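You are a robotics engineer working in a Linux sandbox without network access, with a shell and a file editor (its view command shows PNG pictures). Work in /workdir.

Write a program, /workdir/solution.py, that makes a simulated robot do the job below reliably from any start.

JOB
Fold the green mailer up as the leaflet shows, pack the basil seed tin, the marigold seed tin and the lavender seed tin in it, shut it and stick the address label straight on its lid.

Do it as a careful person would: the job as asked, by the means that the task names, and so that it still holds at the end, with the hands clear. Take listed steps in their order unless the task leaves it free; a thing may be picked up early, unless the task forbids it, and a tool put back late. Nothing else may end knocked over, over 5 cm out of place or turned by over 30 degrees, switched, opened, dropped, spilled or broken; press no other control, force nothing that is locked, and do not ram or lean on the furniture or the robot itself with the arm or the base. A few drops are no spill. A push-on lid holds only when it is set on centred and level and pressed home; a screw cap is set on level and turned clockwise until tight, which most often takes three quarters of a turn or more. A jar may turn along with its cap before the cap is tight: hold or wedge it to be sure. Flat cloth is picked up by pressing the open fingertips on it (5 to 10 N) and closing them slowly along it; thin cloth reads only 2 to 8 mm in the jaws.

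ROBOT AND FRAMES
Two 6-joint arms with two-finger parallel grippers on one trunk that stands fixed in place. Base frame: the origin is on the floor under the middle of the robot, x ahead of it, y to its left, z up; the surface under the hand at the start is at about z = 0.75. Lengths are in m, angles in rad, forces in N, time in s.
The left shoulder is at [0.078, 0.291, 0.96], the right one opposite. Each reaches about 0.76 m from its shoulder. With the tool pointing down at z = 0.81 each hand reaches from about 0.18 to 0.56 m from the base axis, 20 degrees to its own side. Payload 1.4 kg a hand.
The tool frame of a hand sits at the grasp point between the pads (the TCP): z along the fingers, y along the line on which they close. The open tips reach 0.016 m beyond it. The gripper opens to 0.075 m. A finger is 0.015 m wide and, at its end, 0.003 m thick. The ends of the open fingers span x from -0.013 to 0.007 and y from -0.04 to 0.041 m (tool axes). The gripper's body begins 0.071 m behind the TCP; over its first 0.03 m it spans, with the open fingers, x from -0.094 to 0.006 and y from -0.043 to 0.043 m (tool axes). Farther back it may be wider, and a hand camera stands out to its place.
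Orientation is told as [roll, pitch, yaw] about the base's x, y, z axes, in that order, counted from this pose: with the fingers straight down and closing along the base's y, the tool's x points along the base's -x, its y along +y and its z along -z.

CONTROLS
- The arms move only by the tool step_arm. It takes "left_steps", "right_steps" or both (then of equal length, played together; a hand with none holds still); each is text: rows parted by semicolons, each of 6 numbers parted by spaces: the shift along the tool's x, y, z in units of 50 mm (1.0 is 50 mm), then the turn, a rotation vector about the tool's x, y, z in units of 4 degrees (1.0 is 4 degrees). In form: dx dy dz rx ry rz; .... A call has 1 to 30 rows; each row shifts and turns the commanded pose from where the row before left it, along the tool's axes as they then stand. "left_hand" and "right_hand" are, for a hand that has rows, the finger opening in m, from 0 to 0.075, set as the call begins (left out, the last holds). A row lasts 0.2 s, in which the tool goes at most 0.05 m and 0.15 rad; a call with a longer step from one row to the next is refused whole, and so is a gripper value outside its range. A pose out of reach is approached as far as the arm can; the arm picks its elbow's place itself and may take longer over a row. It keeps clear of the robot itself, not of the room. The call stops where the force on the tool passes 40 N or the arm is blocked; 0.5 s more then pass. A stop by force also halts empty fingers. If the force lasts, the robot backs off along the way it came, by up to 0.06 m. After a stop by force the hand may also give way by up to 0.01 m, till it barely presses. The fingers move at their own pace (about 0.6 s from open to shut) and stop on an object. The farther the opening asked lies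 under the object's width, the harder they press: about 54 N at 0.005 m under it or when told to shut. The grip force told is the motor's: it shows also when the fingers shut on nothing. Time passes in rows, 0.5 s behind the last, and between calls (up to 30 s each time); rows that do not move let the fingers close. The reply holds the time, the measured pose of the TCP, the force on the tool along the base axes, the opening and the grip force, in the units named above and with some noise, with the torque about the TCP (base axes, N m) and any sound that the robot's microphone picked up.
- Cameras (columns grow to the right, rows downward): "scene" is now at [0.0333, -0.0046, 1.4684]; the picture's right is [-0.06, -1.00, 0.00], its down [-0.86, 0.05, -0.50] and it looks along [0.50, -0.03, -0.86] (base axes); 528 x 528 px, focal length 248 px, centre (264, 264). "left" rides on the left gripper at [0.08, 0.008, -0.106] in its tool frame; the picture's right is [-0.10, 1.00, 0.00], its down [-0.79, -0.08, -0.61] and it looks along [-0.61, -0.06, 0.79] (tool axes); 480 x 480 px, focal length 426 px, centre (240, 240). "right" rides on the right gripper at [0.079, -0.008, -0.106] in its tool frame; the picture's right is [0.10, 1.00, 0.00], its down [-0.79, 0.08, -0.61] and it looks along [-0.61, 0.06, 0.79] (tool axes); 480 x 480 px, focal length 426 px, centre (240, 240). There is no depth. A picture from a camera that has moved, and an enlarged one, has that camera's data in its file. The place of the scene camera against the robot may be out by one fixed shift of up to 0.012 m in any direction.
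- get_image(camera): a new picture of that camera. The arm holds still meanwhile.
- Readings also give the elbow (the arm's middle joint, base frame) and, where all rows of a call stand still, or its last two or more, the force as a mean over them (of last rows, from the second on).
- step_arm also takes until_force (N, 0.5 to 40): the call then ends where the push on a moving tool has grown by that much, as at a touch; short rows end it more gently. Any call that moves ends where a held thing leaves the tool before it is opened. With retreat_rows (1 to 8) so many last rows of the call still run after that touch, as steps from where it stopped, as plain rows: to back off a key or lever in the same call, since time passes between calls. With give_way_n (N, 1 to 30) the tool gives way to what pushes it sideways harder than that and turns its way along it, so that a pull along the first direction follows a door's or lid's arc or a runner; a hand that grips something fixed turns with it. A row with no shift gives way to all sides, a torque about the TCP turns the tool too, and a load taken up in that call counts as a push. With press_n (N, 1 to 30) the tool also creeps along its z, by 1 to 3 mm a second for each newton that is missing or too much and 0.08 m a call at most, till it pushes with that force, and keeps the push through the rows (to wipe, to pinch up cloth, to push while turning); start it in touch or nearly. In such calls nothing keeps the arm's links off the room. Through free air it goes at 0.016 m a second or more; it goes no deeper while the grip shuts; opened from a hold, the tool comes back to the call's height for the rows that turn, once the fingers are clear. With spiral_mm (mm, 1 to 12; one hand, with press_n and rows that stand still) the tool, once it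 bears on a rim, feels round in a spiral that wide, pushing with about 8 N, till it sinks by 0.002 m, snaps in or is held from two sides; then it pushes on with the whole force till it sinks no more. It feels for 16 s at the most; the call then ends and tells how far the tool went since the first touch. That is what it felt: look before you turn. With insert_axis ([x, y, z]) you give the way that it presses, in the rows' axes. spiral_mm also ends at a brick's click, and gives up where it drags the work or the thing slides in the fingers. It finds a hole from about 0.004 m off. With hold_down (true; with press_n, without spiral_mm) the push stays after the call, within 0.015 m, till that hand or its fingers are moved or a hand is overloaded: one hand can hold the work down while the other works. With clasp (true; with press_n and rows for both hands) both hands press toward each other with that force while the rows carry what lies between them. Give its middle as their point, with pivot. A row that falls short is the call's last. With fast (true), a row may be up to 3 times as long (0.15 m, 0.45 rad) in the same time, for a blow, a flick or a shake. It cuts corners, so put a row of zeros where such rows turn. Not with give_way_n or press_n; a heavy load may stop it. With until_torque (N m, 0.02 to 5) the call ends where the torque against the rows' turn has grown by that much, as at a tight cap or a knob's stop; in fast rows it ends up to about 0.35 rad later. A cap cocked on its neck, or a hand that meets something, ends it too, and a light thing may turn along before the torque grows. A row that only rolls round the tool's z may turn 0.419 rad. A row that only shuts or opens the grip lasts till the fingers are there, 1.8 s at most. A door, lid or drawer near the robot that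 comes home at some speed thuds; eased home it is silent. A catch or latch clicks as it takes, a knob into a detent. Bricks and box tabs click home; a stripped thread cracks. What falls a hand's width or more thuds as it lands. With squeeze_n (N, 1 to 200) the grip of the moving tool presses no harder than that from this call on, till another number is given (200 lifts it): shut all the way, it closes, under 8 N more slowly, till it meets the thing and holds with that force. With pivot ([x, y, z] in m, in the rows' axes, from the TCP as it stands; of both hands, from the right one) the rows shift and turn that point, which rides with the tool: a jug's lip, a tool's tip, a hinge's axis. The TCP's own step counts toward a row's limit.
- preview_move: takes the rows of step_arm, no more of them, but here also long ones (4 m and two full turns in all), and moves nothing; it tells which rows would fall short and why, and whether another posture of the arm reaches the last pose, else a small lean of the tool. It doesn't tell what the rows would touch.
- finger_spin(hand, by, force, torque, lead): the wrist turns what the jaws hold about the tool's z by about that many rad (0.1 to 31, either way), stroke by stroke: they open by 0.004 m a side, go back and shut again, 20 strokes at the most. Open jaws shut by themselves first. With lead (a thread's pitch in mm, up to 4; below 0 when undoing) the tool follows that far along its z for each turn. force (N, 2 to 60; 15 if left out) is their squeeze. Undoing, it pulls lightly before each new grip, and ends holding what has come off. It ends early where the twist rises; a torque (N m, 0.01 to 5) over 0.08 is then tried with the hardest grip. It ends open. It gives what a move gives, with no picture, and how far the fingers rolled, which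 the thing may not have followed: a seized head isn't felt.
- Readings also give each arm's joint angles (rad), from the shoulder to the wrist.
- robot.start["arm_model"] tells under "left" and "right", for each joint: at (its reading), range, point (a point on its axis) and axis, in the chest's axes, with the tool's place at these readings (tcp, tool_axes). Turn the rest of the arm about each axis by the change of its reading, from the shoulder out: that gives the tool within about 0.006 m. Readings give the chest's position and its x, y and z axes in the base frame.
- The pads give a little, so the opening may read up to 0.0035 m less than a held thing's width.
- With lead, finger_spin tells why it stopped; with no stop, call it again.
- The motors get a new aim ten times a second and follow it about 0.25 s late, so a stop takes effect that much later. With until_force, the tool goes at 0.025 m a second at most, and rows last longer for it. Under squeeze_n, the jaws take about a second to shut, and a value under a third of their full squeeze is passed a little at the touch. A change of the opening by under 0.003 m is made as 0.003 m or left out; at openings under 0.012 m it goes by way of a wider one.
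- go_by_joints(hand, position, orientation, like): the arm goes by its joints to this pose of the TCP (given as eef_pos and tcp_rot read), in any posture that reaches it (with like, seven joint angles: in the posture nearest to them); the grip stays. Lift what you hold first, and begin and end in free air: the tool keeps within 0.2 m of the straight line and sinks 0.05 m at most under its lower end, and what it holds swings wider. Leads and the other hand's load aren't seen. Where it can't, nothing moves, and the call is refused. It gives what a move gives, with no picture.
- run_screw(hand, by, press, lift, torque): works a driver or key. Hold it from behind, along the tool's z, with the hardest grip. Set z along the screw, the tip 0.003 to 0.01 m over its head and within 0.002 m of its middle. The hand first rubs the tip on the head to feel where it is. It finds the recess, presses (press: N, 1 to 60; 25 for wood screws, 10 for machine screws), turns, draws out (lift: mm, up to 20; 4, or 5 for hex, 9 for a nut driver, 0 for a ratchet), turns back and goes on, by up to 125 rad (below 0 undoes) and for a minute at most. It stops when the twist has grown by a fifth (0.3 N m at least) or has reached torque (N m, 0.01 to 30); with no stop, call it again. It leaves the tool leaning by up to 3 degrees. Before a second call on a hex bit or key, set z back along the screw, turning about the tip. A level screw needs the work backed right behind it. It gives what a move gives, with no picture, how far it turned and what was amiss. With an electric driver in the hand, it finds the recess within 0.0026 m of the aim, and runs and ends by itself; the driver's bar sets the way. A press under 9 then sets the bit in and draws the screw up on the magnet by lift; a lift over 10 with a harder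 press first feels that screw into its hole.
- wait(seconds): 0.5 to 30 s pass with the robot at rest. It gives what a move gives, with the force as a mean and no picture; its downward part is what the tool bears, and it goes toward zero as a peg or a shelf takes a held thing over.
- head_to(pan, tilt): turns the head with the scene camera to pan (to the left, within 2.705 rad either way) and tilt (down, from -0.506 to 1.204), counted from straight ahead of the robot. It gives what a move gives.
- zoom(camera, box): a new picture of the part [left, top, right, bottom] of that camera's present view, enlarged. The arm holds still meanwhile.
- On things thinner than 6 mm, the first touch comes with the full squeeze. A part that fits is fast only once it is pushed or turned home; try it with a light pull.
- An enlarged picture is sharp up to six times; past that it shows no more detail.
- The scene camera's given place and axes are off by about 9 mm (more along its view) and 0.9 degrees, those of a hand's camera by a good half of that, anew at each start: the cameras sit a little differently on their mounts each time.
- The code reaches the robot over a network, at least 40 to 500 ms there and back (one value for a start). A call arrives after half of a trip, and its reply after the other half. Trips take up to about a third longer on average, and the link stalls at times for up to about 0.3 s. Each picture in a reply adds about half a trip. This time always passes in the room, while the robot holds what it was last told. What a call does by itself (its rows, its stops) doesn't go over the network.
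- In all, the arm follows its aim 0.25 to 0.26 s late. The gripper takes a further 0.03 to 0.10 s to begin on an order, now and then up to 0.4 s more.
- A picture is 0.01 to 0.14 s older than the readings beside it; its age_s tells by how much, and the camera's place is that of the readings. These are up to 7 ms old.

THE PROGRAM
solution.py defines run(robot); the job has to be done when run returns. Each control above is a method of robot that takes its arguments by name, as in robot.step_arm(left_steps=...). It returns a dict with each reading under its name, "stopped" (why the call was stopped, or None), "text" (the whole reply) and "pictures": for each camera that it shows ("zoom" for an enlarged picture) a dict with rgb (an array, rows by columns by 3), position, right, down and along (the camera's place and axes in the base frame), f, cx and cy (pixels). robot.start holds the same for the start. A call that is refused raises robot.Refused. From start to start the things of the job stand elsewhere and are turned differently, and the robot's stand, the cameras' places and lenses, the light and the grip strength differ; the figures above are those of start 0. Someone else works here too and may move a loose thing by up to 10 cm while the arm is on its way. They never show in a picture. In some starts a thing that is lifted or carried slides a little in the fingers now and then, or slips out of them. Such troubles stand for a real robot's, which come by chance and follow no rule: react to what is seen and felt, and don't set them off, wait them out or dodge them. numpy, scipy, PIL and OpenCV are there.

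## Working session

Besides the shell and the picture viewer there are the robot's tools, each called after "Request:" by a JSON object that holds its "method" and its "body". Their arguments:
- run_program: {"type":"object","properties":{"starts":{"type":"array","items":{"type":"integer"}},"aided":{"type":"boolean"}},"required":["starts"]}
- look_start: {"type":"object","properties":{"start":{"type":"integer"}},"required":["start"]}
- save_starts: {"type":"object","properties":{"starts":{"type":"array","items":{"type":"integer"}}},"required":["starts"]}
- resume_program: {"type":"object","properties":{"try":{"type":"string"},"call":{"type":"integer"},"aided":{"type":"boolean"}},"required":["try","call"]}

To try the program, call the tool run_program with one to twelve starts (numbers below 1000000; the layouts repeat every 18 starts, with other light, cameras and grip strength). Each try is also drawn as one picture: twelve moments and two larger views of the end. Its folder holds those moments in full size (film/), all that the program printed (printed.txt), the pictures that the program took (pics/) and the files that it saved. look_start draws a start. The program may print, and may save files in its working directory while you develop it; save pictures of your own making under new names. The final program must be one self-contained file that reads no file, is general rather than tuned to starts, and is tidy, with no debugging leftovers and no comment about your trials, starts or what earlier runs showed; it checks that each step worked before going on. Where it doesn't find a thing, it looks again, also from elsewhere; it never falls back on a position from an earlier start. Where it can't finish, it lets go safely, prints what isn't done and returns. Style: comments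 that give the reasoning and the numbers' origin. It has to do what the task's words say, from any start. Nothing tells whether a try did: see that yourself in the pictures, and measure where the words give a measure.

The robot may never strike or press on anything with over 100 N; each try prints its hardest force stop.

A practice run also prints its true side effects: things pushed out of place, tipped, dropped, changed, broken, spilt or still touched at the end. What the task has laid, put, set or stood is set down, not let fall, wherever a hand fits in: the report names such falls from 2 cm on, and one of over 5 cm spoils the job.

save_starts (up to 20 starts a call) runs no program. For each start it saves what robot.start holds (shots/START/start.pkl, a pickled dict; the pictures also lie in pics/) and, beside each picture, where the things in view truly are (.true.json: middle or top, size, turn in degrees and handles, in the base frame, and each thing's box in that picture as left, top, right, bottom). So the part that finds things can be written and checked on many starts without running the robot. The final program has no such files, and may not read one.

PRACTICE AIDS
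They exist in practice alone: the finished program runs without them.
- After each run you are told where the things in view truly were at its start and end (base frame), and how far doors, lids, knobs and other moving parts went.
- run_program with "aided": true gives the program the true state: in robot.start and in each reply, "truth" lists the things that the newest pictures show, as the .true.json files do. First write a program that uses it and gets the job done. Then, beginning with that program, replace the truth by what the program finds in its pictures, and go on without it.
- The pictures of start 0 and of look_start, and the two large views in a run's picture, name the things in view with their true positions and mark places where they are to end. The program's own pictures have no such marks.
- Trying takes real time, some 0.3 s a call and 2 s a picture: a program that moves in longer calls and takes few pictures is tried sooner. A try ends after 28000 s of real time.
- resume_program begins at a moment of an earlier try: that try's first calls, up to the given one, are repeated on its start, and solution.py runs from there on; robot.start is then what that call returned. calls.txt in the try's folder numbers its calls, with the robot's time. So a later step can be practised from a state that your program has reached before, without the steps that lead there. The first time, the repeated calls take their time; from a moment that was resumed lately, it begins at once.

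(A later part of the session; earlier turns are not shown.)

Request:
{"method": "run_program", "body": {"starts": [3], "aided": true}}

```text
start 3: the program ran to its end; ended at 2 s after 8 calls; force stops 0; side effects: none; picture: runs/002_start3/film.png
truly, at the start (base frame, m): green mailer middle [0.461, -0.066, 0.751], turned -93.0 degrees; basil seed tin middle [0.474, 0.274, 0.782], turned -87.0 degrees; green mailer inside top [0.465, -0.066, 0.752], turned -93.0 degrees; marigold seed tin middle [0.478, 0.198, 0.782], turned -87.0 degrees; lavender seed tin middle [0.55, 0.278, 0.782], turned -87.0 degrees; address label middle [0.524, -0.42, 0.825], turned -90.0 degrees; label feeder middle [0.56, -0.42, 0.787], turned -90.0 degrees; green mailer right inner wall middle [0.453, -0.231, 0.751], turned to 0.0 degrees (shut 90.0, open 0.0); green mailer right front ear middle [0.379, -0.168, 0.751], turned to -0.0 degrees (shut 90.0, open 0.0); green mailer right wall top middle [0.454, -0.204, 0.751], turned to 0.0 degrees (shut 90.0, open 0.0); seed tin tray middle [0.514, 0.238, 0.765], turned -87.0 degrees; green mailer right outer wall middle [0.455, -0.177, 0.751], turned to -0.0 degrees (shut 90.0, open 0.0); tomato seed tin middle [0.554, 0.202, 0.782], turned -87.0 degrees; green mailer right back ear middle [0.532, -0.176, 0.751], turned to 0.0 degrees (shut 90.0, open 0.0)
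truly, at the end (base frame, m): green mailer middle [0.461, -0.066, 0.751], turned -93.0 degrees; basil seed tin middle [0.474, 0.274, 0.782], turned -87.0 degrees; green mailer inside top [0.465, -0.066, 0.752], turned -93.0 degrees; marigold seed tin middle [0.478, 0.198, 0.782], turned -87.0 degrees; lavender seed tin middle [0.55, 0.278, 0.782], turned -87.0 degrees; address label middle [0.524, -0.42, 0.825], turned -90.0 degrees; label feeder middle [0.56, -0.42, 0.787], turned -90.0 degrees; green mailer right inner wall middle [0.453, -0.231, 0.751], turned to 0.0 degrees (shut 90.0, open 0.0); green mailer right front ear middle [0.379, -0.168, 0.751], turned to -0.0 degrees (shut 90.0, open 0.0); green mailer right wall top middle [0.454, -0.204, 0.751], turned to 0.0 degrees (shut 90.0, open 0.0); seed tin tray middle [0.514, 0.238, 0.765], turned -87.0 degrees; green mailer right outer wall middle [0.455, -0.177, 0.751], turned to -0.0 degrees (shut 90.0, open 0.0); tomato seed tin middle [0.554, 0.202, 0.782], turned -87.0 degrees; green mailer right back ear middle [0.532, -0.176, 0.751], turned to 0.0 degrees (shut 90.0, open 0.0)
truly, parts that move: green mailer right inner wall turns from 90 (shut) to 0 (open) degrees: 0 at the start, 0 to 0 on the way, 0 at the end; green mailer right front ear turns from 90 (shut) to 0 (open) degrees: -0 at the start, -0 to -0 on the way, -0 at the end; green mailer right wall top turns from 90 (shut) to 0 (open) degrees: 0 at the start, 0 to 0 on the way, 0 at the end; green mailer right outer wall turns from 90 (shut) to 0 (open) degrees: -0 at the start, -0 to -0 on the way, -0 at the end; green mailer right back ear turns from 90 (shut) to 0 (open) degrees: 0 at the start, 0 to 0 on the way, 0 at the end
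'down': array([-0.8341,  0.0895, -0.5443]), 'along': array([ 0.5412, -0.0581, -0.8389]), 'f': 925.0, 'cx': 215.6, 'cy': 611.6, 'age_s': 0.049} (528, 528, 3)
[{'name': 'green mailer', 'centre': [0.461, -0.066, 0.751], 'size': [0.171, 0.107, 0.002], 'yaw': -93.0, 'tilt': 0, 'foot_top_z': [0.75, 0.752]}, {'name': 'basil seed tin', 'centre': [0.474, 0.274, 0.782], 'size': [0.042, 0.042, 0.017], 'yaw': -87.0, 'tilt': 0, 'foot_top_z': [0.774, 0.791]}, {'name': 'green mailer inside', 'top': [0.465, -0.066, 0.752], 'size': [0.132, 0.081], 'yaw': -93.0}, {'name': 'marigold seed tin', 'centre': [0.478, 0.198, 0.782], 'size': [0.042, 0.042, 0.017], 'yaw': -87.0, 'tilt': 0, 'foot_top_z': [0.774, 0.791]}, {'name': 'lavender seed tin', 'centre': [0.55, 0.278, 0.782], 'size': [0.042, 0.042, 0.017], 'yaw': -87.0, 'tilt': 0, 'foot_top_z': [0.774, 0.791]}, {'name': 'address label', 'centre': [0.524, -0.42, 0.825], 'size': [0.06, 0.095, 0.0], 'yaw': -90.0, 'tilt': 0, 'foot_top_z': [0.824, 0.826]}, {'name': 'label feeder', 'centre': [0.56, -0.42, 0.787], 'size': [0.12, 0.118, 0.075], 'yaw': -90.0, 'tilt': 0, 'foot_top_z': [0.75, 0.825]}, {'name': 'green mailer right inner wall', 'centre': [0.453, -0.231, 0.751], 'handles': [[0.452, -0.248, 0.751]], 'moves': 'turns', 'axis': [-1.0, 0.05, 0.0], 'pivot': [0.454, -0.206, 0.751], 'now': 0.0, 'shut_open': [90.0, 0.0]}, {'name': 'green mailer right front ear', 'centre': [0.379, -0.168, 0.751], 'handles': [[0.382, -0.187, 0.751]], 'moves': 'turns', 'axis': [-1.0, 0.05, 0.0], 'pivot': [0.378, -0.145, 0.751], 'now': -0.0, 'shut_open': [90.0, 0.0]}, {'name': 'green mailer right wall top', 'centre': [0.454, -0.204, 0.751], 'moves': 'turns', 'axis': [-1.0, 0.05, 0.0], 'pivot': [0.454, -0.201, 0.751], 'now': 0.0, 'shut_open': [90.0, 0.0]}, {'name': 'seed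 tin tray', 'centre': [0.514, 0.238, 0.765], 'size': [0.17, 0.17, 0.031], 'yaw': -87.0, 'tilt': 0, 'foot_top_z': [0.75, 0.781]}, {'name': 'green mailer right outer wall', 'centre': [0.455, -0.177, 0.751], 'moves': 'turns', 'axis': [-1.0, 0.05, 0.0], 'pivot': [0.457, -0.152, 0.751], 'now': -0.0, 'shut_open': [90.0, 0.0]}, {'name': 'tomato seed tin', 'centre': [0.554, 0.202, 0.782], 'size': [0.042, 0.042, 0.017], 'yaw': -87.0, 'tilt': 0, 'foot_top_z': [0.774, 0.791]}, {'name': 'green mailer right back ear', 'centre': [0.532, -0.176, 0.751], 'handles': [[0.528, -0.194, 0.751]], 'moves': 'turns', 'axis': [-1.0, 0.05, 0.0], 'pivot': [0.536, -0.153, 0.751], 'now': 0.0, 'shut_open': [90.0, 0.0]}]
```

```bash
cd /workdir; ls -R runs/002_start3; cat runs/002_start3/calls.txt; head -c 1500 runs/002_start3/printed.txt
```

```text
runs/002_start3:
calls.txt
film
film.png
pics
printed.txt
solution.py

runs/002_start3/film:
00_0s.png
01_0s.png
02_0s.png
03_0s.png
04_0s.png
05_0s.png
06_2s.png
07_2s.png
08_2s.png
09_2s.png
10_2s.png
11_2s.png

runs/002_start3/pics:
000_left.json
000_left.png
000_right.json
000_right.png
000_scene.json
000_scene.png
001_zoom.json
001_zoom.png
002_zoom.json
002_zoom.png
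003_zoom.json
003_zoom.png
004_zoom.json
004_zoom.png
005_zoom.json
005_zoom.png
006_zoom.json
006_zoom.png
007_zoom.json
007_zoom.png
008_zoom.json
008_zoom.png
1 0.1 s zoom
2 0.3 s zoom
3 0.6 s zoom
4 0.8 s zoom
5 1.0 s zoom
6 1.2 s zoom
7 1.5 s zoom
8 1.7 s zoom
4.40 times; it has an f, cx and cy of its own
{'position': array([ 0.037 , -0.0088,  1.4724]), 'right': array([-0.1067, -0.9943,  0.    ]), 'down': array([-0.8341,  0.0895, -0.5443]), 'along': array([ 0.5412, -0.0581, -0.8389]), 'f': 925.0, 'cx': 215.6, 'cy': 611.6, 'age_s': 0.049} (528, 528, 3)
[{'name': 'green mailer', 'centre': [0.461, -0.066, 0.751], 'size': [0.171, 0.107, 0.002], 'yaw': -93.0, 'tilt': 0, 'foot_top_z': [0.75, 0.752]}, {'name': 'basil seed tin', 'centre': [0.474, 0.274, 0.782], 'size': [0.042, 0.042, 0.017], 'yaw': -87.0, 'tilt': 0, 'foot_top_z': [0.774, 0.791]}, {'name': 'green mailer inside', 'top': [0.465, -0.066, 0.752], 'size': [0.132, 0.081], 'yaw': -93.0}, {'name': 'marigold seed tin', 'centre': [0.478, 0.198, 0.782], 'size': [0.042, 0.042, 0.017], 'yaw': -87.0, 'tilt': 0, 'foot_top_z': [0.774, 0.791]}, {'name': 'lavender seed tin', 'centre': [0.55, 0.278, 0.782], 'size': [0.042, 0.042, 0.017], 'yaw': -87.0, 'tilt': 0, 'foot_top_z': [0.774, 0.791]}, {'name': 'address label', 'centre': [0.524, -0.42, 0.825], 'size': [0.06, 0.095, 0.0], 'yaw': -90.0, 'tilt': 0, 'foot_top_z': [0.824, 0.826]}, {'name': 'label feeder', 'centre': [0.56, -0.42, 0.787], 'size': [0.12, 0.118, 0.075], 'yaw': -90.0, 'tilt': 0, 'foot_top_z': [0.75, 0.825]}, {'name': 'green mailer right inner wall', 'centre': [0.453, -0.231, 0.751], 'handles': [[0.452, -0.248, 0.751]], 'moves': 'turns', 'axis': [-1.0, 0.05, 0.0], 'pivot': [0.454, -0.206, 0.751], 'now': 0.0, 'shut_open': [90.0, 0
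```

View /workdir/runs/002_start3/pics/001_zoom.png

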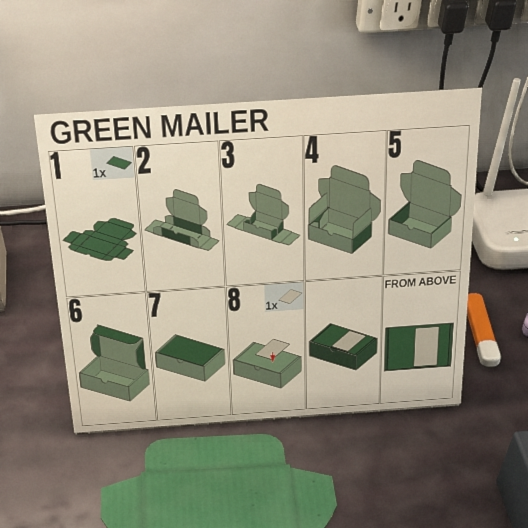

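```bash
cd /workdir; python3 -c "
from PIL import Image
W=Image.new('RGB',(528*3,528*2))
for i,n in enumerate([2,3,6,4,5,8]):
    W.paste(Image.open(f'runs/002_start3/pics/00{n}_zoom.png'),((i%3)*528,(i//3)*528))
W.save('view/a.png')
"
```

```text
(no output)
```

View /workdir/view/a.png

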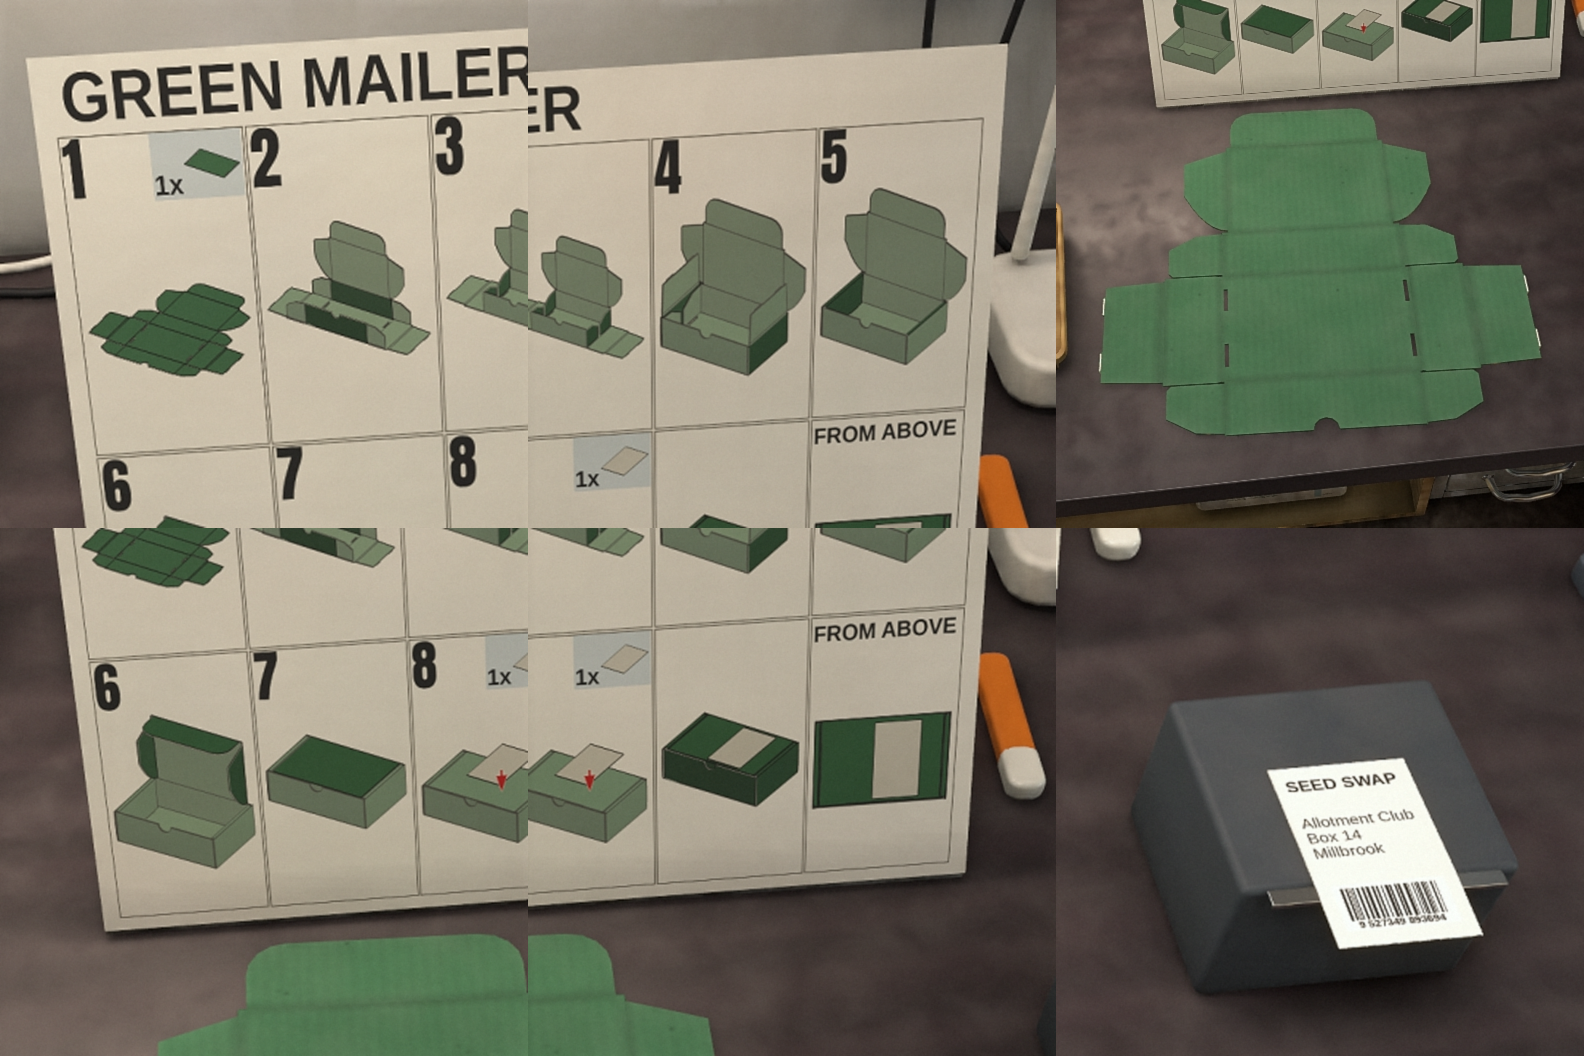

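```bash
cd /workdir; python3 -c "
import json,pickle,numpy as np,collections
D=collections.defaultdict(list)
for s in range(18):
    T={}
    for c in ['scene','left','right']:
        for t in json.load(open(f'shots/{s}/pics/000_{c}.true.json'))['things']:
            T[t['name']]=t
    b=T['green mailer']; c=np.array(b['centre'][:2])
    # refine yaw from the parts
    a=np.radians(b['yaw']); R=np.array([[np.cos(a),np.sin(a)],[-np.sin(a),np.cos(a)]])
    for n,t in T.items():
        if n.startswith('green mailer ') and 'pivot' in t:
            D[n].append(np.r_[R@(np.array(t['centre'][:2])-c),R@(np.array(t['pivot'][:2])-c),t['pivot'][2], R@(np.array(t['handles'][0][:2])-c) if 'handles' in t else [0,0], t['shut_open'][0]/1000])
    if 'label feeder' in T: print(s,T['label feeder'],T.get('address label'))
    if 'calculator zero key' in T: print(T['calculator zero key'])
np.set_printoptions(precision=1,suppress=True,linewidth=200)
for n in sorted(D): print(n,len(D[n]),np.mean(D[n],0)*1000)
d=pickle.load(open('shots/3/start.pkl','rb')); print(d['arm_model'])
"
```

```text
1 {'name': 'label feeder', 'centre': [0.51, -0.37, 0.787], 'size': [0.12, 0.118, 0.075], 'yaw': -90.0, 'tilt': 0, 'foot_top_z': [0.75, 0.825], 'box': [224, 228, 350, 360]} {'name': 'address label', 'centre': [0.474, -0.37, 0.825], 'size': [0.06, 0.095, 0.0], 'yaw': -90.0, 'tilt': 0, 'foot_top_z': [0.824, 0.826], 'box': [257, 253, 342, 332]}
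3 {'name': 'label feeder', 'centre': [0.56, -0.42, 0.787], 'size': [0.12, 0.118, 0.075], 'yaw': -90.0, 'tilt': 0, 'foot_top_z': [0.75, 0.825], 'box': [176, 304, 308, 432]} {'name': 'address label', 'centre': [0.524, -0.42, 0.825], 'size': [0.06, 0.095, 0.0], 'yaw': -90.0, 'tilt': 0, 'foot_top_z': [0.824, 0.826], 'box': [206, 339, 284, 408]}
7 {'name': 'label feeder', 'centre': [0.56, -0.37, 0.787], 'size': [0.12, 0.118, 0.075], 'yaw': -90.0, 'tilt': 0, 'foot_top_z': [0.75, 0.825], 'box': [273, 251, 349, 363]} {'name': 'address label', 'centre': [0.524, -0.37, 0.825], 'size': [0.06, 0.095, 0.0], 'yaw': -90.0, 'tilt': 0, 'foot_top_z': [0.824, 0.826], 'box': [303, 279, 348, 341]}
{'name': 'calculator zero key', 'centre': [0.616, -0.594, 0.766], 'handles': [[0.616, -0.594, 0.768]], 'moves': 'slides', 'axis': [0.0, 0.0, -1.0], 'now': -0.0, 'shut_open': [0.0, 0.002], 'box': [136, 310, 154, 320]}
10 {'name': 'label feeder', 'centre': [0.51, -0.32, 0.787], 'size': [0.12, 0.118, 0.075], 'yaw': -90.0, 'tilt': 0, 'foot_top_z': [0.75, 0.825], 'box': [198, 235, 336, 381]} {'name': 'address label', 'centre': [0.474, -0.32, 0.825], 'size': [0.06, 0.095, 0.0], 'yaw': -90.0, 'tilt': 0, 'foot_top_z': [0.824, 0.826], 'box': [237, 263, 334, 351]}
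16 {'name': 'label feeder', 'centre': [0.548, -0.475, 0.787], 'size': [0.12, 0.118, 0.075], 'yaw': -90.0, 'tilt': 0, 'foot_top_z': [0.75, 0.825], 'box': [123, 314, 255, 442]} {'name': 'address label', 'centre': [0.513, -0.475, 0.825], 'size': [0.06, 0.095, 0.0], 'yaw': -90.0, 'tilt': 0, 'foot_top_z': [0.824, 0.826], 'box': [155, 348, 226, 415]}
17 {'name': 'label feeder', 'centre': [0.61, -0.47, 0.787], 'size': [0.12, 0.118, 0.075], 'yaw': -90.0, 'tilt': 0, 'foot_top_z': [0.75, 0.825], 'box': [143, 302, 257, 417]} {'name': 'address label', 'centre': [0.574, -0.47, 0.825], 'size': [0.06, 0.095, 0.0], 'yaw': -90.0, 'tilt': 0, 'foot_top_z': [0.824, 0.826], 'box': [170, 337, 236, 396]}
green mailer back wall 11 [ -0.3  78.5  -0.4  53.4 751.    0.    0.   90. ]
green mailer front wall 13 [  0.1 -78.1  -0.  -53.5 751.    0.    0.   90. ]
green mailer left back ear 4 [-106.9   76.6  -83.5   78.8  751.  -125.1   72.4   90. ]
green mailer left front ear 12 [-106.5  -77.3  -83.2  -79.3  751.  -124.9  -73.2   90. ]
green mailer left inner wall 7 [-165.3   -0.7 -140.5   -0.5  751.  -182.1   -0.6   90. ]
green mailer left lid wing 1 [ -97.6  157.2  -78.9  154.1  751.  -113.   168.8   90. ]
green mailer left outer wall 11 [-110.9   -0.6  -86.    -0.4  751.     0.     0.    90. ]
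green mailer left wall top 8 [-138.4   -0.6 -136.    -0.4  751.     0.     0.    90. ]
green mailer lid 1 [ -0.6 155.5  -0.  103.4 751.    0.    0.   90. ]
green mailer right back ear 15 [106.5  77.   83.2  79.1 751.  124.9  73.2  90. ]
green mailer right front ear 17 [106.5 -76.8  83.5 -79.  751.  125.  -72.8  90. ]
green mailer right inner wall 15 [165.    0.3 140.5   0.2 751.  182.1   0.1  90. ]
green mailer right lid wing 5 [ 95.5 158.1  76.8 155.4 751.  110.8 170.2  90. ]
green mailer right outer wall 16 [110.9   0.3  85.7   0.1 751.    0.    0.   90. ]
green mailer right wall top 15 [138.2   0.3 135.7   0.1 751.    0.    0.   90. ]
{'left': {'at': [-0.61523, 0.09547, 0.0, 1.80031, 1.25332, 1.57708, -0.60266], 'range': [[-2.58309, 3.01942], [-1.53589, 2.05949], [0.0, 0.0], [0.03491, 3.05433], [-1.53589, 1.53589], [0.03491, 3.10669], [-2.05949, 2.05949]], 'point': [[0.06, 0.3, -0.0409], [0.0763, 0.3115, 0.0], [0.0763, 0.3115, 0.0], [0.0969, 0.326, 0.2628], [0.3022, 0.4711, 0.2414], [0.334, 0.4936, 0.1671], [0.3013, 0.4708, 0.1321]], 'axis': [[0.0, 0.0, -1.0], [-0.5771, 0.8167, 0.0], [0.0, 0.0, 0.0], [-0.5771, 0.8167, 0.0], [-0.5771, 0.8167, 0.0], [0.8167, 0.5771, -0.0075], [0.0098, -0.0008, 1.0]], 'slides': [False, False, False, False, False, False, False], 'tcp': [0.2561, 0.4704, 0.0016], 'tool_axes': [[-0.9999, -0.0124, 0.0097], [-0.0124, 0.9999, 0.001], [-0.0098, 0.0008, -1.0]]}, 'right': {'at': [-0.54734, 0.10315, 0.0, 1.79088, 1.26327, 1.58197, -0.53547], 'range': [[-2.58309, 3.01942], [-1.53589, 2.05949], [0.0, 0.0], [0.03491, 3.05433], [-1.53589, 1.53589], [0.03491, 3.10669], [-2.05949, 2.05949]], 'point': [[0.06, -0.3, -0.0409], [0.0771, -0.3104, 0.0], [0.0771, -0.3104, 0.0], [0.1003, -0.3245, 0.2626], [0.3149, -0.4553, 0.2417], [0.3477, -0.4753, 0.1671], [0.3133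, -0.4548, 0.1324]], 'axis': [[0.0, 0.0, 1.0], [0.5204, 0.8539, 0.0], [0.0, 0.0, 0.0], [0.5204, 0.8539, 0.0], [0.5204, 0.8539, 0.0], [-0.8538, 0.5203, 0.0157], [-0.0192, -0.0013, -0.9998]], 'slides': [False, False, False, False, False, False, False], 'tcp': [0.2668, -0.4545, 0.0023], 'tool_axes': [[-0.9997, 0.0118, 0.0192], [0.0118, 0.9999, -0.0016], [-0.0192, -0.0013, -0.9998]]}}
```

```bash
cd /workdir; cat > solution.py <<'E'
import numpy as np, time, os, sys
def show(r):
    print(r['text']); print({k:(v if k not in('pictures','text','truth') else '..') for k,v in r.items()}); print(list(r['pictures']))
def run(robot):
    print(os.getcwd(), sys.version)
    t=time.time()
    r=robot.step_arm(left_steps='0 0 0.5 0 0 0; 0 0 0.5 0 0 0',right_steps='0 0 0.5 0 0 0; 0 0 0.5 0 0 0',left_hand=0.0)
    show(r); print(time.time()-t)
    for i in range(3):
        r=robot.step_arm(left_steps='0 0 0 0 0 0',right_steps='0 0 0 0 0 0')
        print(r['t'],r['left_eef_pos'],r['right_eef_pos'],time.time()-t)
    for i in range(6):
        r=robot.step_arm(left_steps='0 -0.04 0 0 0 0',right_steps='-0.04 0 0 0 0 0')
        print(r['t'],r['left_eef_pos'],r['right_eef_pos'],r['left_tcp_rot'],time.time()-t)
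    r=robot.preview_move(left_steps='0 -5 0 0 0 0; -10 0 0 0 0 0')
    show(r)
    r=robot.wait(seconds=0.5)
    show(r)
    r=robot.get_image(camera='left')
    show(r)
    r=robot.go_by_joints(hand='right',position=[0.35,-0.1,0.95],orientation=[0.8,0,0])
    show(r)
    r=robot.head_to(pan=0,tilt=1.1)
    show(r)
E
```

```text
(no output)
```

Request:
{"method": "run_program", "body": {"starts": [3], "aided": true}}

```text
start 3: the program ran to its end; ended at 13 s after 15 calls; force stops 0; side effects: none; picture: runs/003_start3/film.png
truly, at the start (base frame, m): green mailer middle [0.461, -0.066, 0.751], turned -93.0 degrees; basil seed tin middle [0.474, 0.274, 0.782], turned -87.0 degrees; green mailer inside top [0.465, -0.066, 0.752], turned -93.0 degrees; marigold seed tin middle [0.478, 0.198, 0.782], turned -87.0 degrees; lavender seed tin middle [0.55, 0.278, 0.782], turned -87.0 degrees; address label middle [0.524, -0.42, 0.825], turned -90.0 degrees; label feeder middle [0.56, -0.42, 0.787], turned -90.0 degrees; green mailer right inner wall middle [0.453, -0.231, 0.751], turned to 0.0 degrees (shut 90.0, open 0.0); green mailer right front ear middle [0.379, -0.168, 0.751], turned to -0.0 degrees (shut 90.0, open 0.0); green mailer right wall top middle [0.454, -0.204, 0.751], turned to 0.0 degrees (shut 90.0, open 0.0); seed tin tray middle [0.514, 0.238, 0.765], turned -87.0 degrees; green mailer right outer wall middle [0.455, -0.177, 0.751], turned to -0.0 degrees (shut 90.0, open 0.0); tomato seed tin middle [0.554, 0.202, 0.782], turned -87.0 degrees; green mailer right back ear middle [0.532, -0.176, 0.751], turned to 0.0 degrees (shut 90.0, open 0.0)
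truly, at the end (base frame, m): green mailer middle [0.461, -0.066, 0.751], turned -93.0 degrees; basil seed tin middle [0.474, 0.274, 0.782], turned -87.0 degrees; green mailer inside top [0.465, -0.066, 0.752], turned -93.0 degrees; marigold seed tin middle [0.478, 0.198, 0.782], turned -87.0 degrees; lavender seed tin middle [0.55, 0.278, 0.782], turned -87.0 degrees; address label middle [0.524, -0.42, 0.825], turned -90.0 degrees; green mailer front wall middle [0.383, -0.062, 0.751], turned to 0.0 degrees (shut 90.0, open 0.0); green mailer right front ear middle [0.379, -0.168, 0.751], turned to -0.0 degrees (shut 90.0, open 0.0); green mailer right outer wall middle [0.455, -0.177, 0.751], turned to -0.0 degrees (shut 90.0, open 0.0); green mailer left front ear middle [0.39, 0.044, 0.751], turned to -0.0 degrees (shut 90.0, open 0.0); green mailer right inner wall middle [0.453, -0.231, 0.751], turned to 0.0 degrees (shut 90.0, open 0.0); green mailer left outer wall middle [0.467, 0.045, 0.751], turned to -0.0 degrees (shut 90.0, open 0.0); green mailer back wall middle [0.539, -0.07, 0.751], turned to -0.0 degrees (shut 90.0, open 0.0); green mailer right back ear middle [0.532, -0.176, 0.751], turned to 0.0 degrees (shut 90.0, open 0.0); green mailer left wall top middle [0.468, 0.072, 0.751], turned to 0.0 degrees (shut 90.0, open 0.0); green mailer left inner wall middle [0.469, 0.099, 0.751], turned to 0.0 degrees (shut 90.0, open 0.0)
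truly, parts that move: green mailer right inner wall turns from 90 (shut) to 0 (open) degrees: 0 at the start, 0 to 0 on the way, 0 at the end; green mailer right front ear turns from 90 (shut) to 0 (open) degrees: -0 at the start, -0 to -0 on the way, -0 at the end; green mailer right wall top turns from 90 (shut) to 0 (open) degrees: 0 at the start, 0 to 0 on the way, 0 at the end; green mailer right outer wall turns from 90 (shut) to 0 (open) degrees: -0 at the start, -0 to -0 on the way, -0 at the end; green mailer right back ear turns from 90 (shut) to 0 (open) degrees: 0 at the start, 0 to 0 on the way, 0 at the end; green mailer front wall turns from 90 (shut) to 0 (open) degrees: 0 at the start, 0 to 0 on the way, 0 at the end; green mailer left inner wall turns from 90 (shut) to 0 (open) degrees: 0 at the start, 0 to 0 on the way, 0 at the end; green mailer left front ear turns from 90 (shut) to 0 (open) degrees: -0 at the start, -0 to -0 on the way, -0 at the end
: [-0.106, 0.995]
{'stopped': None, 'text': '..', 't': 12.1, 'left_eef_pos': [0.2555, 0.461, 0.9113], 'left_tcp_rot': [-0.003, 0.016, 0.007], 'left_ft_force': [1.2, 1.2, -0.2], 'left_wrist_torque': [0.0, 0.03, -0.03], 'left_gripper_width': 0.0, 'left_grip_force': 42.0, 'left_joint angles': [-0.59, 0.115, 0.0, 1.983, 1.059, 1.578, -0.583], 'left_elbow': [0.1021, 0.3279, 1.222], 'right_eef_pos': [0.3447, -0.1058, 0.9453], 'right_tcp_rot': [0.756, -0.03, 0.03], 'right_ft_force': [-1.5, 1.2, 0.6], 'right_wrist_torque': [-0.05, 0.01, 0.02], 'right_gripper_width': 0.0749, 'right_grip_force': 0.0, 'right_joint angles': [0.243, 0.236, 0.0, 1.887, 0.796, 0.841, 0.288], 'right_elbow': [0.139, -0.28, 1.217], 'chest position': [-0.0001, 0.0, 0.9599], 'chest axes': [[1.0, 0.0001, 0.0], [-0.0001, 1.0, 0.0], [0.0, 0.0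, 1.0]], 'head pan, tilt': [-0.106, 0.995], 'truth': '..', 'pictures': '..'}
[]
t: 13.4
left_eef_pos: [0.2555, 0.4609, 0.9113]
left_tcp_rot: [-0.003, 0.016, 0.007]
left_ft_force: [0.8, 1.3, 0.4]
left_wrist_torque: [0.0, 0.02, -0.02]
left_gripper_width: 0.0
left_grip_force: 42.2
left_joint angles: [-0.59, 0.115, 0.0, 1.983, 1.059, 1.578, -0.583]
left_elbow: [0.1021, 0.3279, 1.222]
right_eef_pos: [0.3454, -0.1017, 0.9494]
right_tcp_rot: [0.784, -0.007, 0.005]
right_ft_force: [-1.3, 0.3, -0.4]
right_wrist_torque: [0.0, 0.02, 0.04]
right_gripper_width: 0.0749
right_grip_force: 0.0
right_joint angles: [0.243, 0.236, 0.0, 1.887, 0.785, 0.817, 0.326]
right_elbow: [0.139, -0.28, 1.217]
chest position: [-0.0001, 0.0, 0.9599]
chest axes: [[1.0, 0.0, 0.0], [0.0, 1.0, 0.0], [0.0, 0.0, 1.0]]
head pan, tilt: [0.0, 1.098]
{'stopped': None, 'text': '..', 't': 13.4, 'left_eef_pos': [0.2555, 0.4609, 0.9113], 'left_tcp_rot': [-0.003, 0.016, 0.007], 'left_ft_force': [0.8, 1.3, 0.4], 'left_wrist_torque': [0.0, 0.02, -0.02], 'left_gripper_width': 0.0, 'left_grip_force': 42.2, 'left_joint angles': [-0.59, 0.115, 0.0, 1.983, 1.059, 1.578, -0.583], 'left_elbow': [0.1021, 0.3279, 1.222], 'right_eef_pos': [0.3454, -0.1017, 0.9494], 'right_tcp_rot': [0.784, -0.007, 0.005], 'right_ft_force': [-1.3, 0.3, -0.4], 'right_wrist_torque': [0.0, 0.02, 0.04], 'right_gripper_width': 0.0749, 'right_grip_force': 0.0, 'right_joint angles': [0.243, 0.236, 0.0, 1.887, 0.785, 0.817, 0.326], 'right_elbow': [0.139, -0.28, 1.217], 'chest position': [-0.0001, 0.0, 0.9599], 'chest axes': [[1.0, 0.0, 0.0], [0.0, 1.0, 0.0], [0.0, 0.0, 1.0]], 'head pan, tilt': [0.0, 1.098], 'truth': '..', 'pictures': '..'}
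[]
```

```bash
cd /workdir; grep -v "^{'stopped" runs/003_start3/printed.txt | cut -c1-400; cat runs/003_start3/calls.txt; ls runs/003_start3/pics
```

```text
/workdir/runs/003_start3 3.13.15 (main, Aug  5 2026, 12:25:43) [GCC 15.3.0]
t: 1.5
left_eef_pos: [0.2564, 0.4717, 0.9155]
left_tcp_rot: [0.009, 0.0, 0.014]
left_ft_force: [0.0, 0.7, 0.9]
left_wrist_torque: [0.0, 0.01, -0.01]
left_gripper_width: 0.0
left_grip_force: 42.2
left_joint angles: [-0.618, 0.119, 0.0, 1.958, 1.059, 1.578, -0.604]
left_elbow: [0.102, 0.33, 1.2223]
right_eef_pos: [0.2668, -0.4554, 0.9173]
right_tcp_rot: [-0.008, 0.009, -0.012]
right_ft_force: [-0.2, 1.0, 0.4]
right_wrist_torque: [0.04, 0.04, 0.01]
right_gripper_width: 0.0749
right_grip_force: 0.0
right_joint angles: [-0.55, 0.122, 0.0, 1.948, 1.073, 1.583, -0.538]
right_elbow: [0.1051, -0.3271, 1.222]
left joints allow a turn about the tool's z of: [1.396, -2.793]
right joints allow a turn about the tool's z of: [2.793, -1.571]
chest position: [-0.0001, 0.0, 0.9599]
chest axes: [[1.0, 0.0, 0.0], [0.0, 1.0, 0.0], [0.0, 0.0, 1.0]]
head pan, tilt: [-0.106, 0.995]
[]
1.4694828987121582
2.4 [0.2564, 0.4717, 0.9155] [0.2668, -0.4554, 0.9172] 2.2796030044555664
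3.2 [0.2563, 0.4716, 0.9154] [0.2668, -0.4554, 0.9172] 3.127967119216919
4.1 [0.2563, 0.4716, 0.9154] [0.2667, -0.4553, 0.9171] 3.957913875579834
5.0 [0.2569, 0.4705, 0.9152] [0.267, -0.455, 0.9169] [0.009, 0.0, 0.01] 4.830933332443237
5.8 [0.2558, 0.4694, 0.9144] [0.267, -0.4547, 0.915] [0.006, 0.004, 0.011] 5.674696683883667
6.7 [0.2553, 0.4671, 0.9131] [0.2668, -0.4542, 0.9138] [0.002, 0.009, 0.007] 6.695862770080566
7.6 [0.2556, 0.4652, 0.9125] [0.2676, -0.4528, 0.913] [0.0, 0.01, 0.007] 7.530895471572876
8.4 [0.2553, 0.4629, 0.9119] [0.2698, -0.4535, 0.9121] [-0.002, 0.014, 0.007] 8.354881048202515
9.3 [0.2556, 0.4612, 0.9114] [0.2724, -0.4545, 0.9126] [-0.003, 0.016, 0.007] 9.187847375869751
left hand would fall short: row 2 (row 2: joint 4 at its end (1 is at the shoulder); short by 0.26 m and 0.0 rad; no clear posture reaches the last pose from here)
[]
t: 10.6
left_eef_pos: [0.2556, 0.4611, 0.9114]
left_tcp_rot: [-0.003, 0.016, 0.007]
left_ft_force: [2.0, 1.7, 0.3]
left_mean force: [0.86, 1.16, 0.3]
left_wrist_torque: [0.0, 0.03, -0.02]
left_gripper_width: 0.0
left_grip_force: 42.9
left_joint angles: [-0.59, 0.115, 0.0, 1.983, 1.059, 1.578, -0.583]
left_elbow: [0.1021, 0.3279, 1.222]
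right_eef_pos: [0.2725, -0.4545, 0.9127]
right_tcp_rot: [0.0, 0.023, -0.007]
right_ft_force: [-1.9, 1.0, -0.8]
right_mean force: [-1.65, 0.85, -0.61]
right_wrist_torque: [-0.01, -0.01, 0.05]
right_gripper_width: 0.0749
right_grip_force: 0.0
right_joint angles: [-0.536, 0.157, 0.0, 1.929, 1.073, 1.581, -0.529]
right_elbow: [0.113, -0.331, 1.221]
chest position: [-0.0001, 0.0, 0.9599]
chest axes: [[1.0, 0.0, 0.0], [0.0, 1.0, 0.0], [0.0, 0.0, 1.0]]
head pan, tilt: [-0.106, 0.995]
[]
taken
['left']
t: 12.1
left_eef_pos: [0.2555, 0.461, 0.9113]
left_tcp_rot: [-0.003, 0.016, 0.007]
left_ft_force: [1.2, 1.2, -0.2]
left_wrist_torque: [0.0, 0.03, -0.03]
left_gripper_width: 0.0
left_grip_force: 42.0
left_joint angles: [-0.59, 0.115, 0.0, 1.983, 1.059, 1.578, -0.583]
left_elbow: [0.1021, 0.3279, 1.222]
right_eef_pos: [0.3447, -0.1058, 0.9453]
right_tcp_rot: [0.756, -0.03, 0.03]
right_ft_force: [-1.5, 1.2, 0.6]
right_wrist_torque: [-0.05, 0.01, 0.02]
right_gripper_width: 0.0749
right_grip_force: 0.0
right_joint angles: [0.243, 0.236, 0.0, 1.887, 0.796, 0.841, 0.288]
right_elbow: [0.139, -0.28, 1.217]
chest position: [-0.0001, 0.0, 0.9599]
chest axes: [[1.0, 0.0001, 0.0], [-0.0001, 1.0, 0.0], [0.0, 0.0, 1.0]]
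head pan, tilt: [-0.106, 0.995]
[]
t: 13.4
left_eef_pos: [0.2555, 0.4609, 0.9113]
left_tcp_rot: [-0.003, 0.016, 0.007]
left_ft_force: [0.8, 1.3, 0.4]
left_wrist_torque: [0.0, 0.02, -0.02]
left_gripper_width: 0.0
left_grip_force: 42.2
left_joint angles: [-0.59, 0.115, 0.0, 1.983, 1.059, 1.578, -0.583]
left_elbow: [0.1021, 0.3279, 1.222]
right_eef_pos: [0.3454, -0.1017, 0.9494]
right_tcp_rot: [0.784, -0.007, 0.005]
right_ft_force: [-1.3, 0.3, -0.4]
right_wrist_torque: [0.0, 0.02, 0.04]
right_gripper_width: 0.0749
right_grip_force: 0.0
right_joint angles: [0.243, 0.236, 0.0, 1.887, 0.785, 0.817, 0.326]
right_elbow: [0.139, -0.28, 1.217]
chest position: [-0.0001, 0.0, 0.9599]
chest axes: [[1.0, 0.0, 0.0], [0.0, 1.0, 0.0], [0.0, 0.0, 1.0]]
head pan, tilt: [0.0, 1.098]
[]
1 1.5 s step_arm
2 2.4 s step_arm
3 3.2 s step_arm
4 4.1 s step_arm
5 5.0 s step_arm
6 5.8 s step_arm
7 6.7 s step_arm
8 7.6 s step_arm
9 8.4 s step_arm
10 9.3 s step_arm
11 9.4 s preview_move
12 10.6 s wait
13 10.7 s get_image
14 12.1 s go_by_joints
15 13.4 s head_to
000_left.json
000_left.png
000_right.json
000_right.png
000_scene.json
000_scene.png
014_left.json
014_left.png
```

View /workdir/runs/003_start3/film.png

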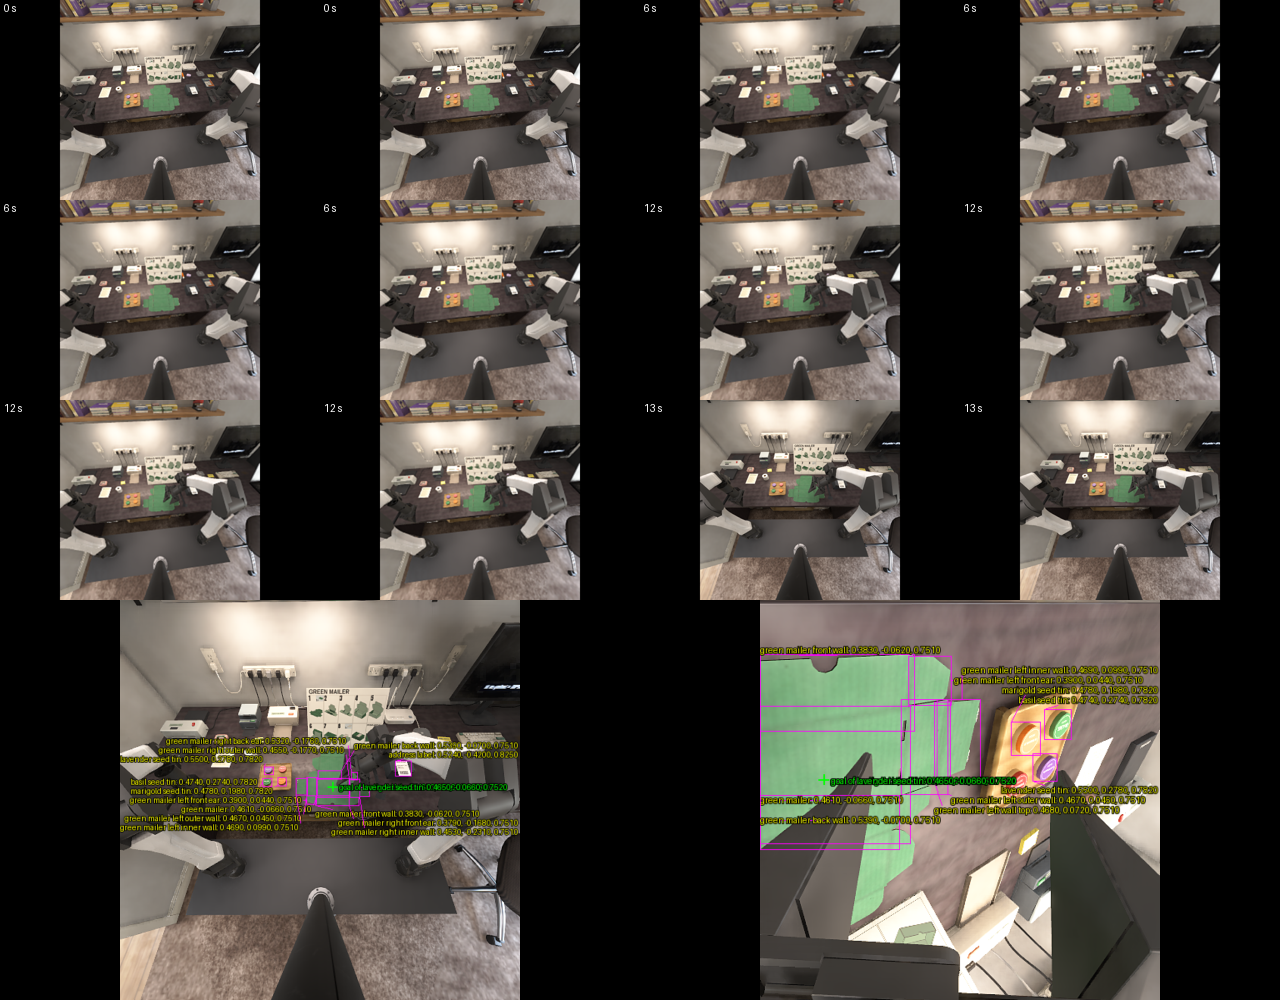

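```bash
cd /workdir; mkdir -p dev; cat > dev/kin.py <<'E'
import numpy as np, pickle, time
from scipy.spatial.transform import Rotation as Rot
R0=np.diag([-1.,1,-1])
def rv(v): return Rot.from_rotvec(np.asarray(v,float)).as_matrix()
def logR(R): return Rot.from_matrix(R).as_rotvec()
def rpy2R(r): return Rot.from_euler('xyz',r).as_matrix()@R0
def R2rpy(R): return Rot.from_matrix(R@R0).as_euler('xyz')
def T_(R,p):
    T=np.eye(4); T[:3,:3]=R; T[:3,3]=p; return T
def inv(T):
    return T_(T[:3,:3].T,-T[:3,:3].T@T[:3,3])
def axrot(a,t):
    K=np.array([[0,-a[2],a[1]],[a[2],0,-a[0]],[-a[1],a[0],0]])
    return np.eye(3)+np.sin(t)*K+(1-np.cos(t))*K@K
J6=[0,1,3,4,5,6]
class Kin:
    def __init__(s,m,chest):
        s.at=np.array(m['at'])[J6]; s.rng=np.array(m['range'])[J6]
        s.pt=np.array(m['point'])[J6]+chest; s.ax=np.array(m['axis'])[J6]
        s.ax/=np.linalg.norm(s.ax,axis=1)[:,None]
        U,_,V=np.linalg.svd(np.array(m['tool_axes']).T)
        s.T0=T_(U@V,np.array(m['tcp'])+chest)
    def chain(s,q):
        R=np.eye(3); p=np.zeros(3); P=[];A=[]
        for i in range(6):
            P.append(R@s.pt[i]+p); A.append(R@s.ax[i])
            Ri=axrot(s.ax[i],q[i]-s.at[i]); p=p+R@(s.pt[i]-Ri@s.pt[i]); R=R@Ri
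        return T_(R,p)@s.T0,np.array(P),np.array(A)
    def fk(s,q): return s.chain(q)[0]
    def jac(s,q):
        T,P,A=s.chain(q); return np.vstack([np.cross(A,T[:3,3]-P).T,A.T]),T
    def ik(s,T,q,it=40,lim=True):
        q=np.array(q,float)
        for _ in range(it):
            J,C=s.jac(q); e=np.r_[T[:3,3]-C[:3,3],logR(T[:3,:3]@C[:3,:3].T)]
            if np.abs(e).max()<1e-5: break
            W=np.array([1,1,1,.25,.25,.25]); J=J*W[:,None]
            d=np.linalg.solve(J.T@J+1e-5*np.eye(6),J.T@(e*W)); d*=min(1,.4/np.abs(d).max())
            q=q+d
            if lim: q=np.clip(q,s.rng[:,0],s.rng[:,1])
        C=s.fk(q); err=np.linalg.norm(T[:3,3]-C[:3,3])+.25*np.linalg.norm(logR(T[:3,:3]@C[:3,:3].T))
        return q,err
def rows_from(T0,Ts):
    out=[]
    for T in Ts:
        D=inv(T0)@T; out.append(np.r_[D[:3,3]/.05,logR(D[:3,:3])/np.radians(4)]); T0=T
    return '; '.join(' '.join('%.5f'%x for x in r) for r in out)
def meas(r,h): return T_(rpy2R(r[h+'_tcp_rot']),r[h+'_eef_pos'])
def qof(r,h): return np.array(r[h+'_joint angles'])[J6]
E
cat > dev/e1.py <<'E'
def run(robot):
    st=robot.start; H=['left','right']
    K={h:Kin(st['arm_model'][h],np.array(st['chest position'])) for h in H}
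    cmd={};q0={}
    for h,y in zip(H,(.15,-.15)):
        cmd[h]=T_(R0,[.38,y,.9]); r=robot.go_by_joints(hand=h,position=[.38,y,.9],orientation=[0,0,0])
        q0[h],e=K[h].ik(cmd[h],qof(r,h)); print(h,q0[h],qof(r,h),e)
    log=[]
    for j in range(6):
        for d in [0.01,0.02,0.03,0.04,0.06,0.05,0.04,0.03,0.02,0.01,0,-0.03,0]:
            kw={}
            for h in H:
                q=q0[h].copy(); q[j]+=d; T=K[h].fk(q); kw[h+'_steps']=rows_from(cmd[h],[T,T,T,T]); cmd[h]=T
            r=robot.step_arm(**kw)
            s=''
            for h in H:
                J,_=K[h].jac(qof(r,h)); tau=J.T@np.r_[r.get(h+'_mean force',r[h+'_ft_force']),r[h+'_wrist_torque']]
                s+=' %s %s |'%(np.round((qof(r,h)-q0[h])*1000).astype(int),np.round(tau,2))
            print(j,d,s)
    robot.step_arm(left_steps='0 0 0 0 0 0',right_steps='0 0 0 0 0 0',right_hand=0.03)
    # photograph the right gripper with the left camera
    robot.go_by_joints(hand='left',position=[.3,.16,.92],orientation=[-1.35,0,0])
    for yaw in (0,.78,1.57):
        r=robot.go_by_joints(hand='right',position=[.38,-.08,.86],orientation=[0,0,yaw]); robot.wait(seconds=1)
        robot.get_image(camera='left')
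    r=robot.step_arm(right_steps='0 0 0 0 0 0',right_hand=0.0)
    robot.get_image(camera='left');robot.get_image(camera='right')
E
cat dev/kin.py dev/e1.py > solution.py
```

```text
(no output)
```

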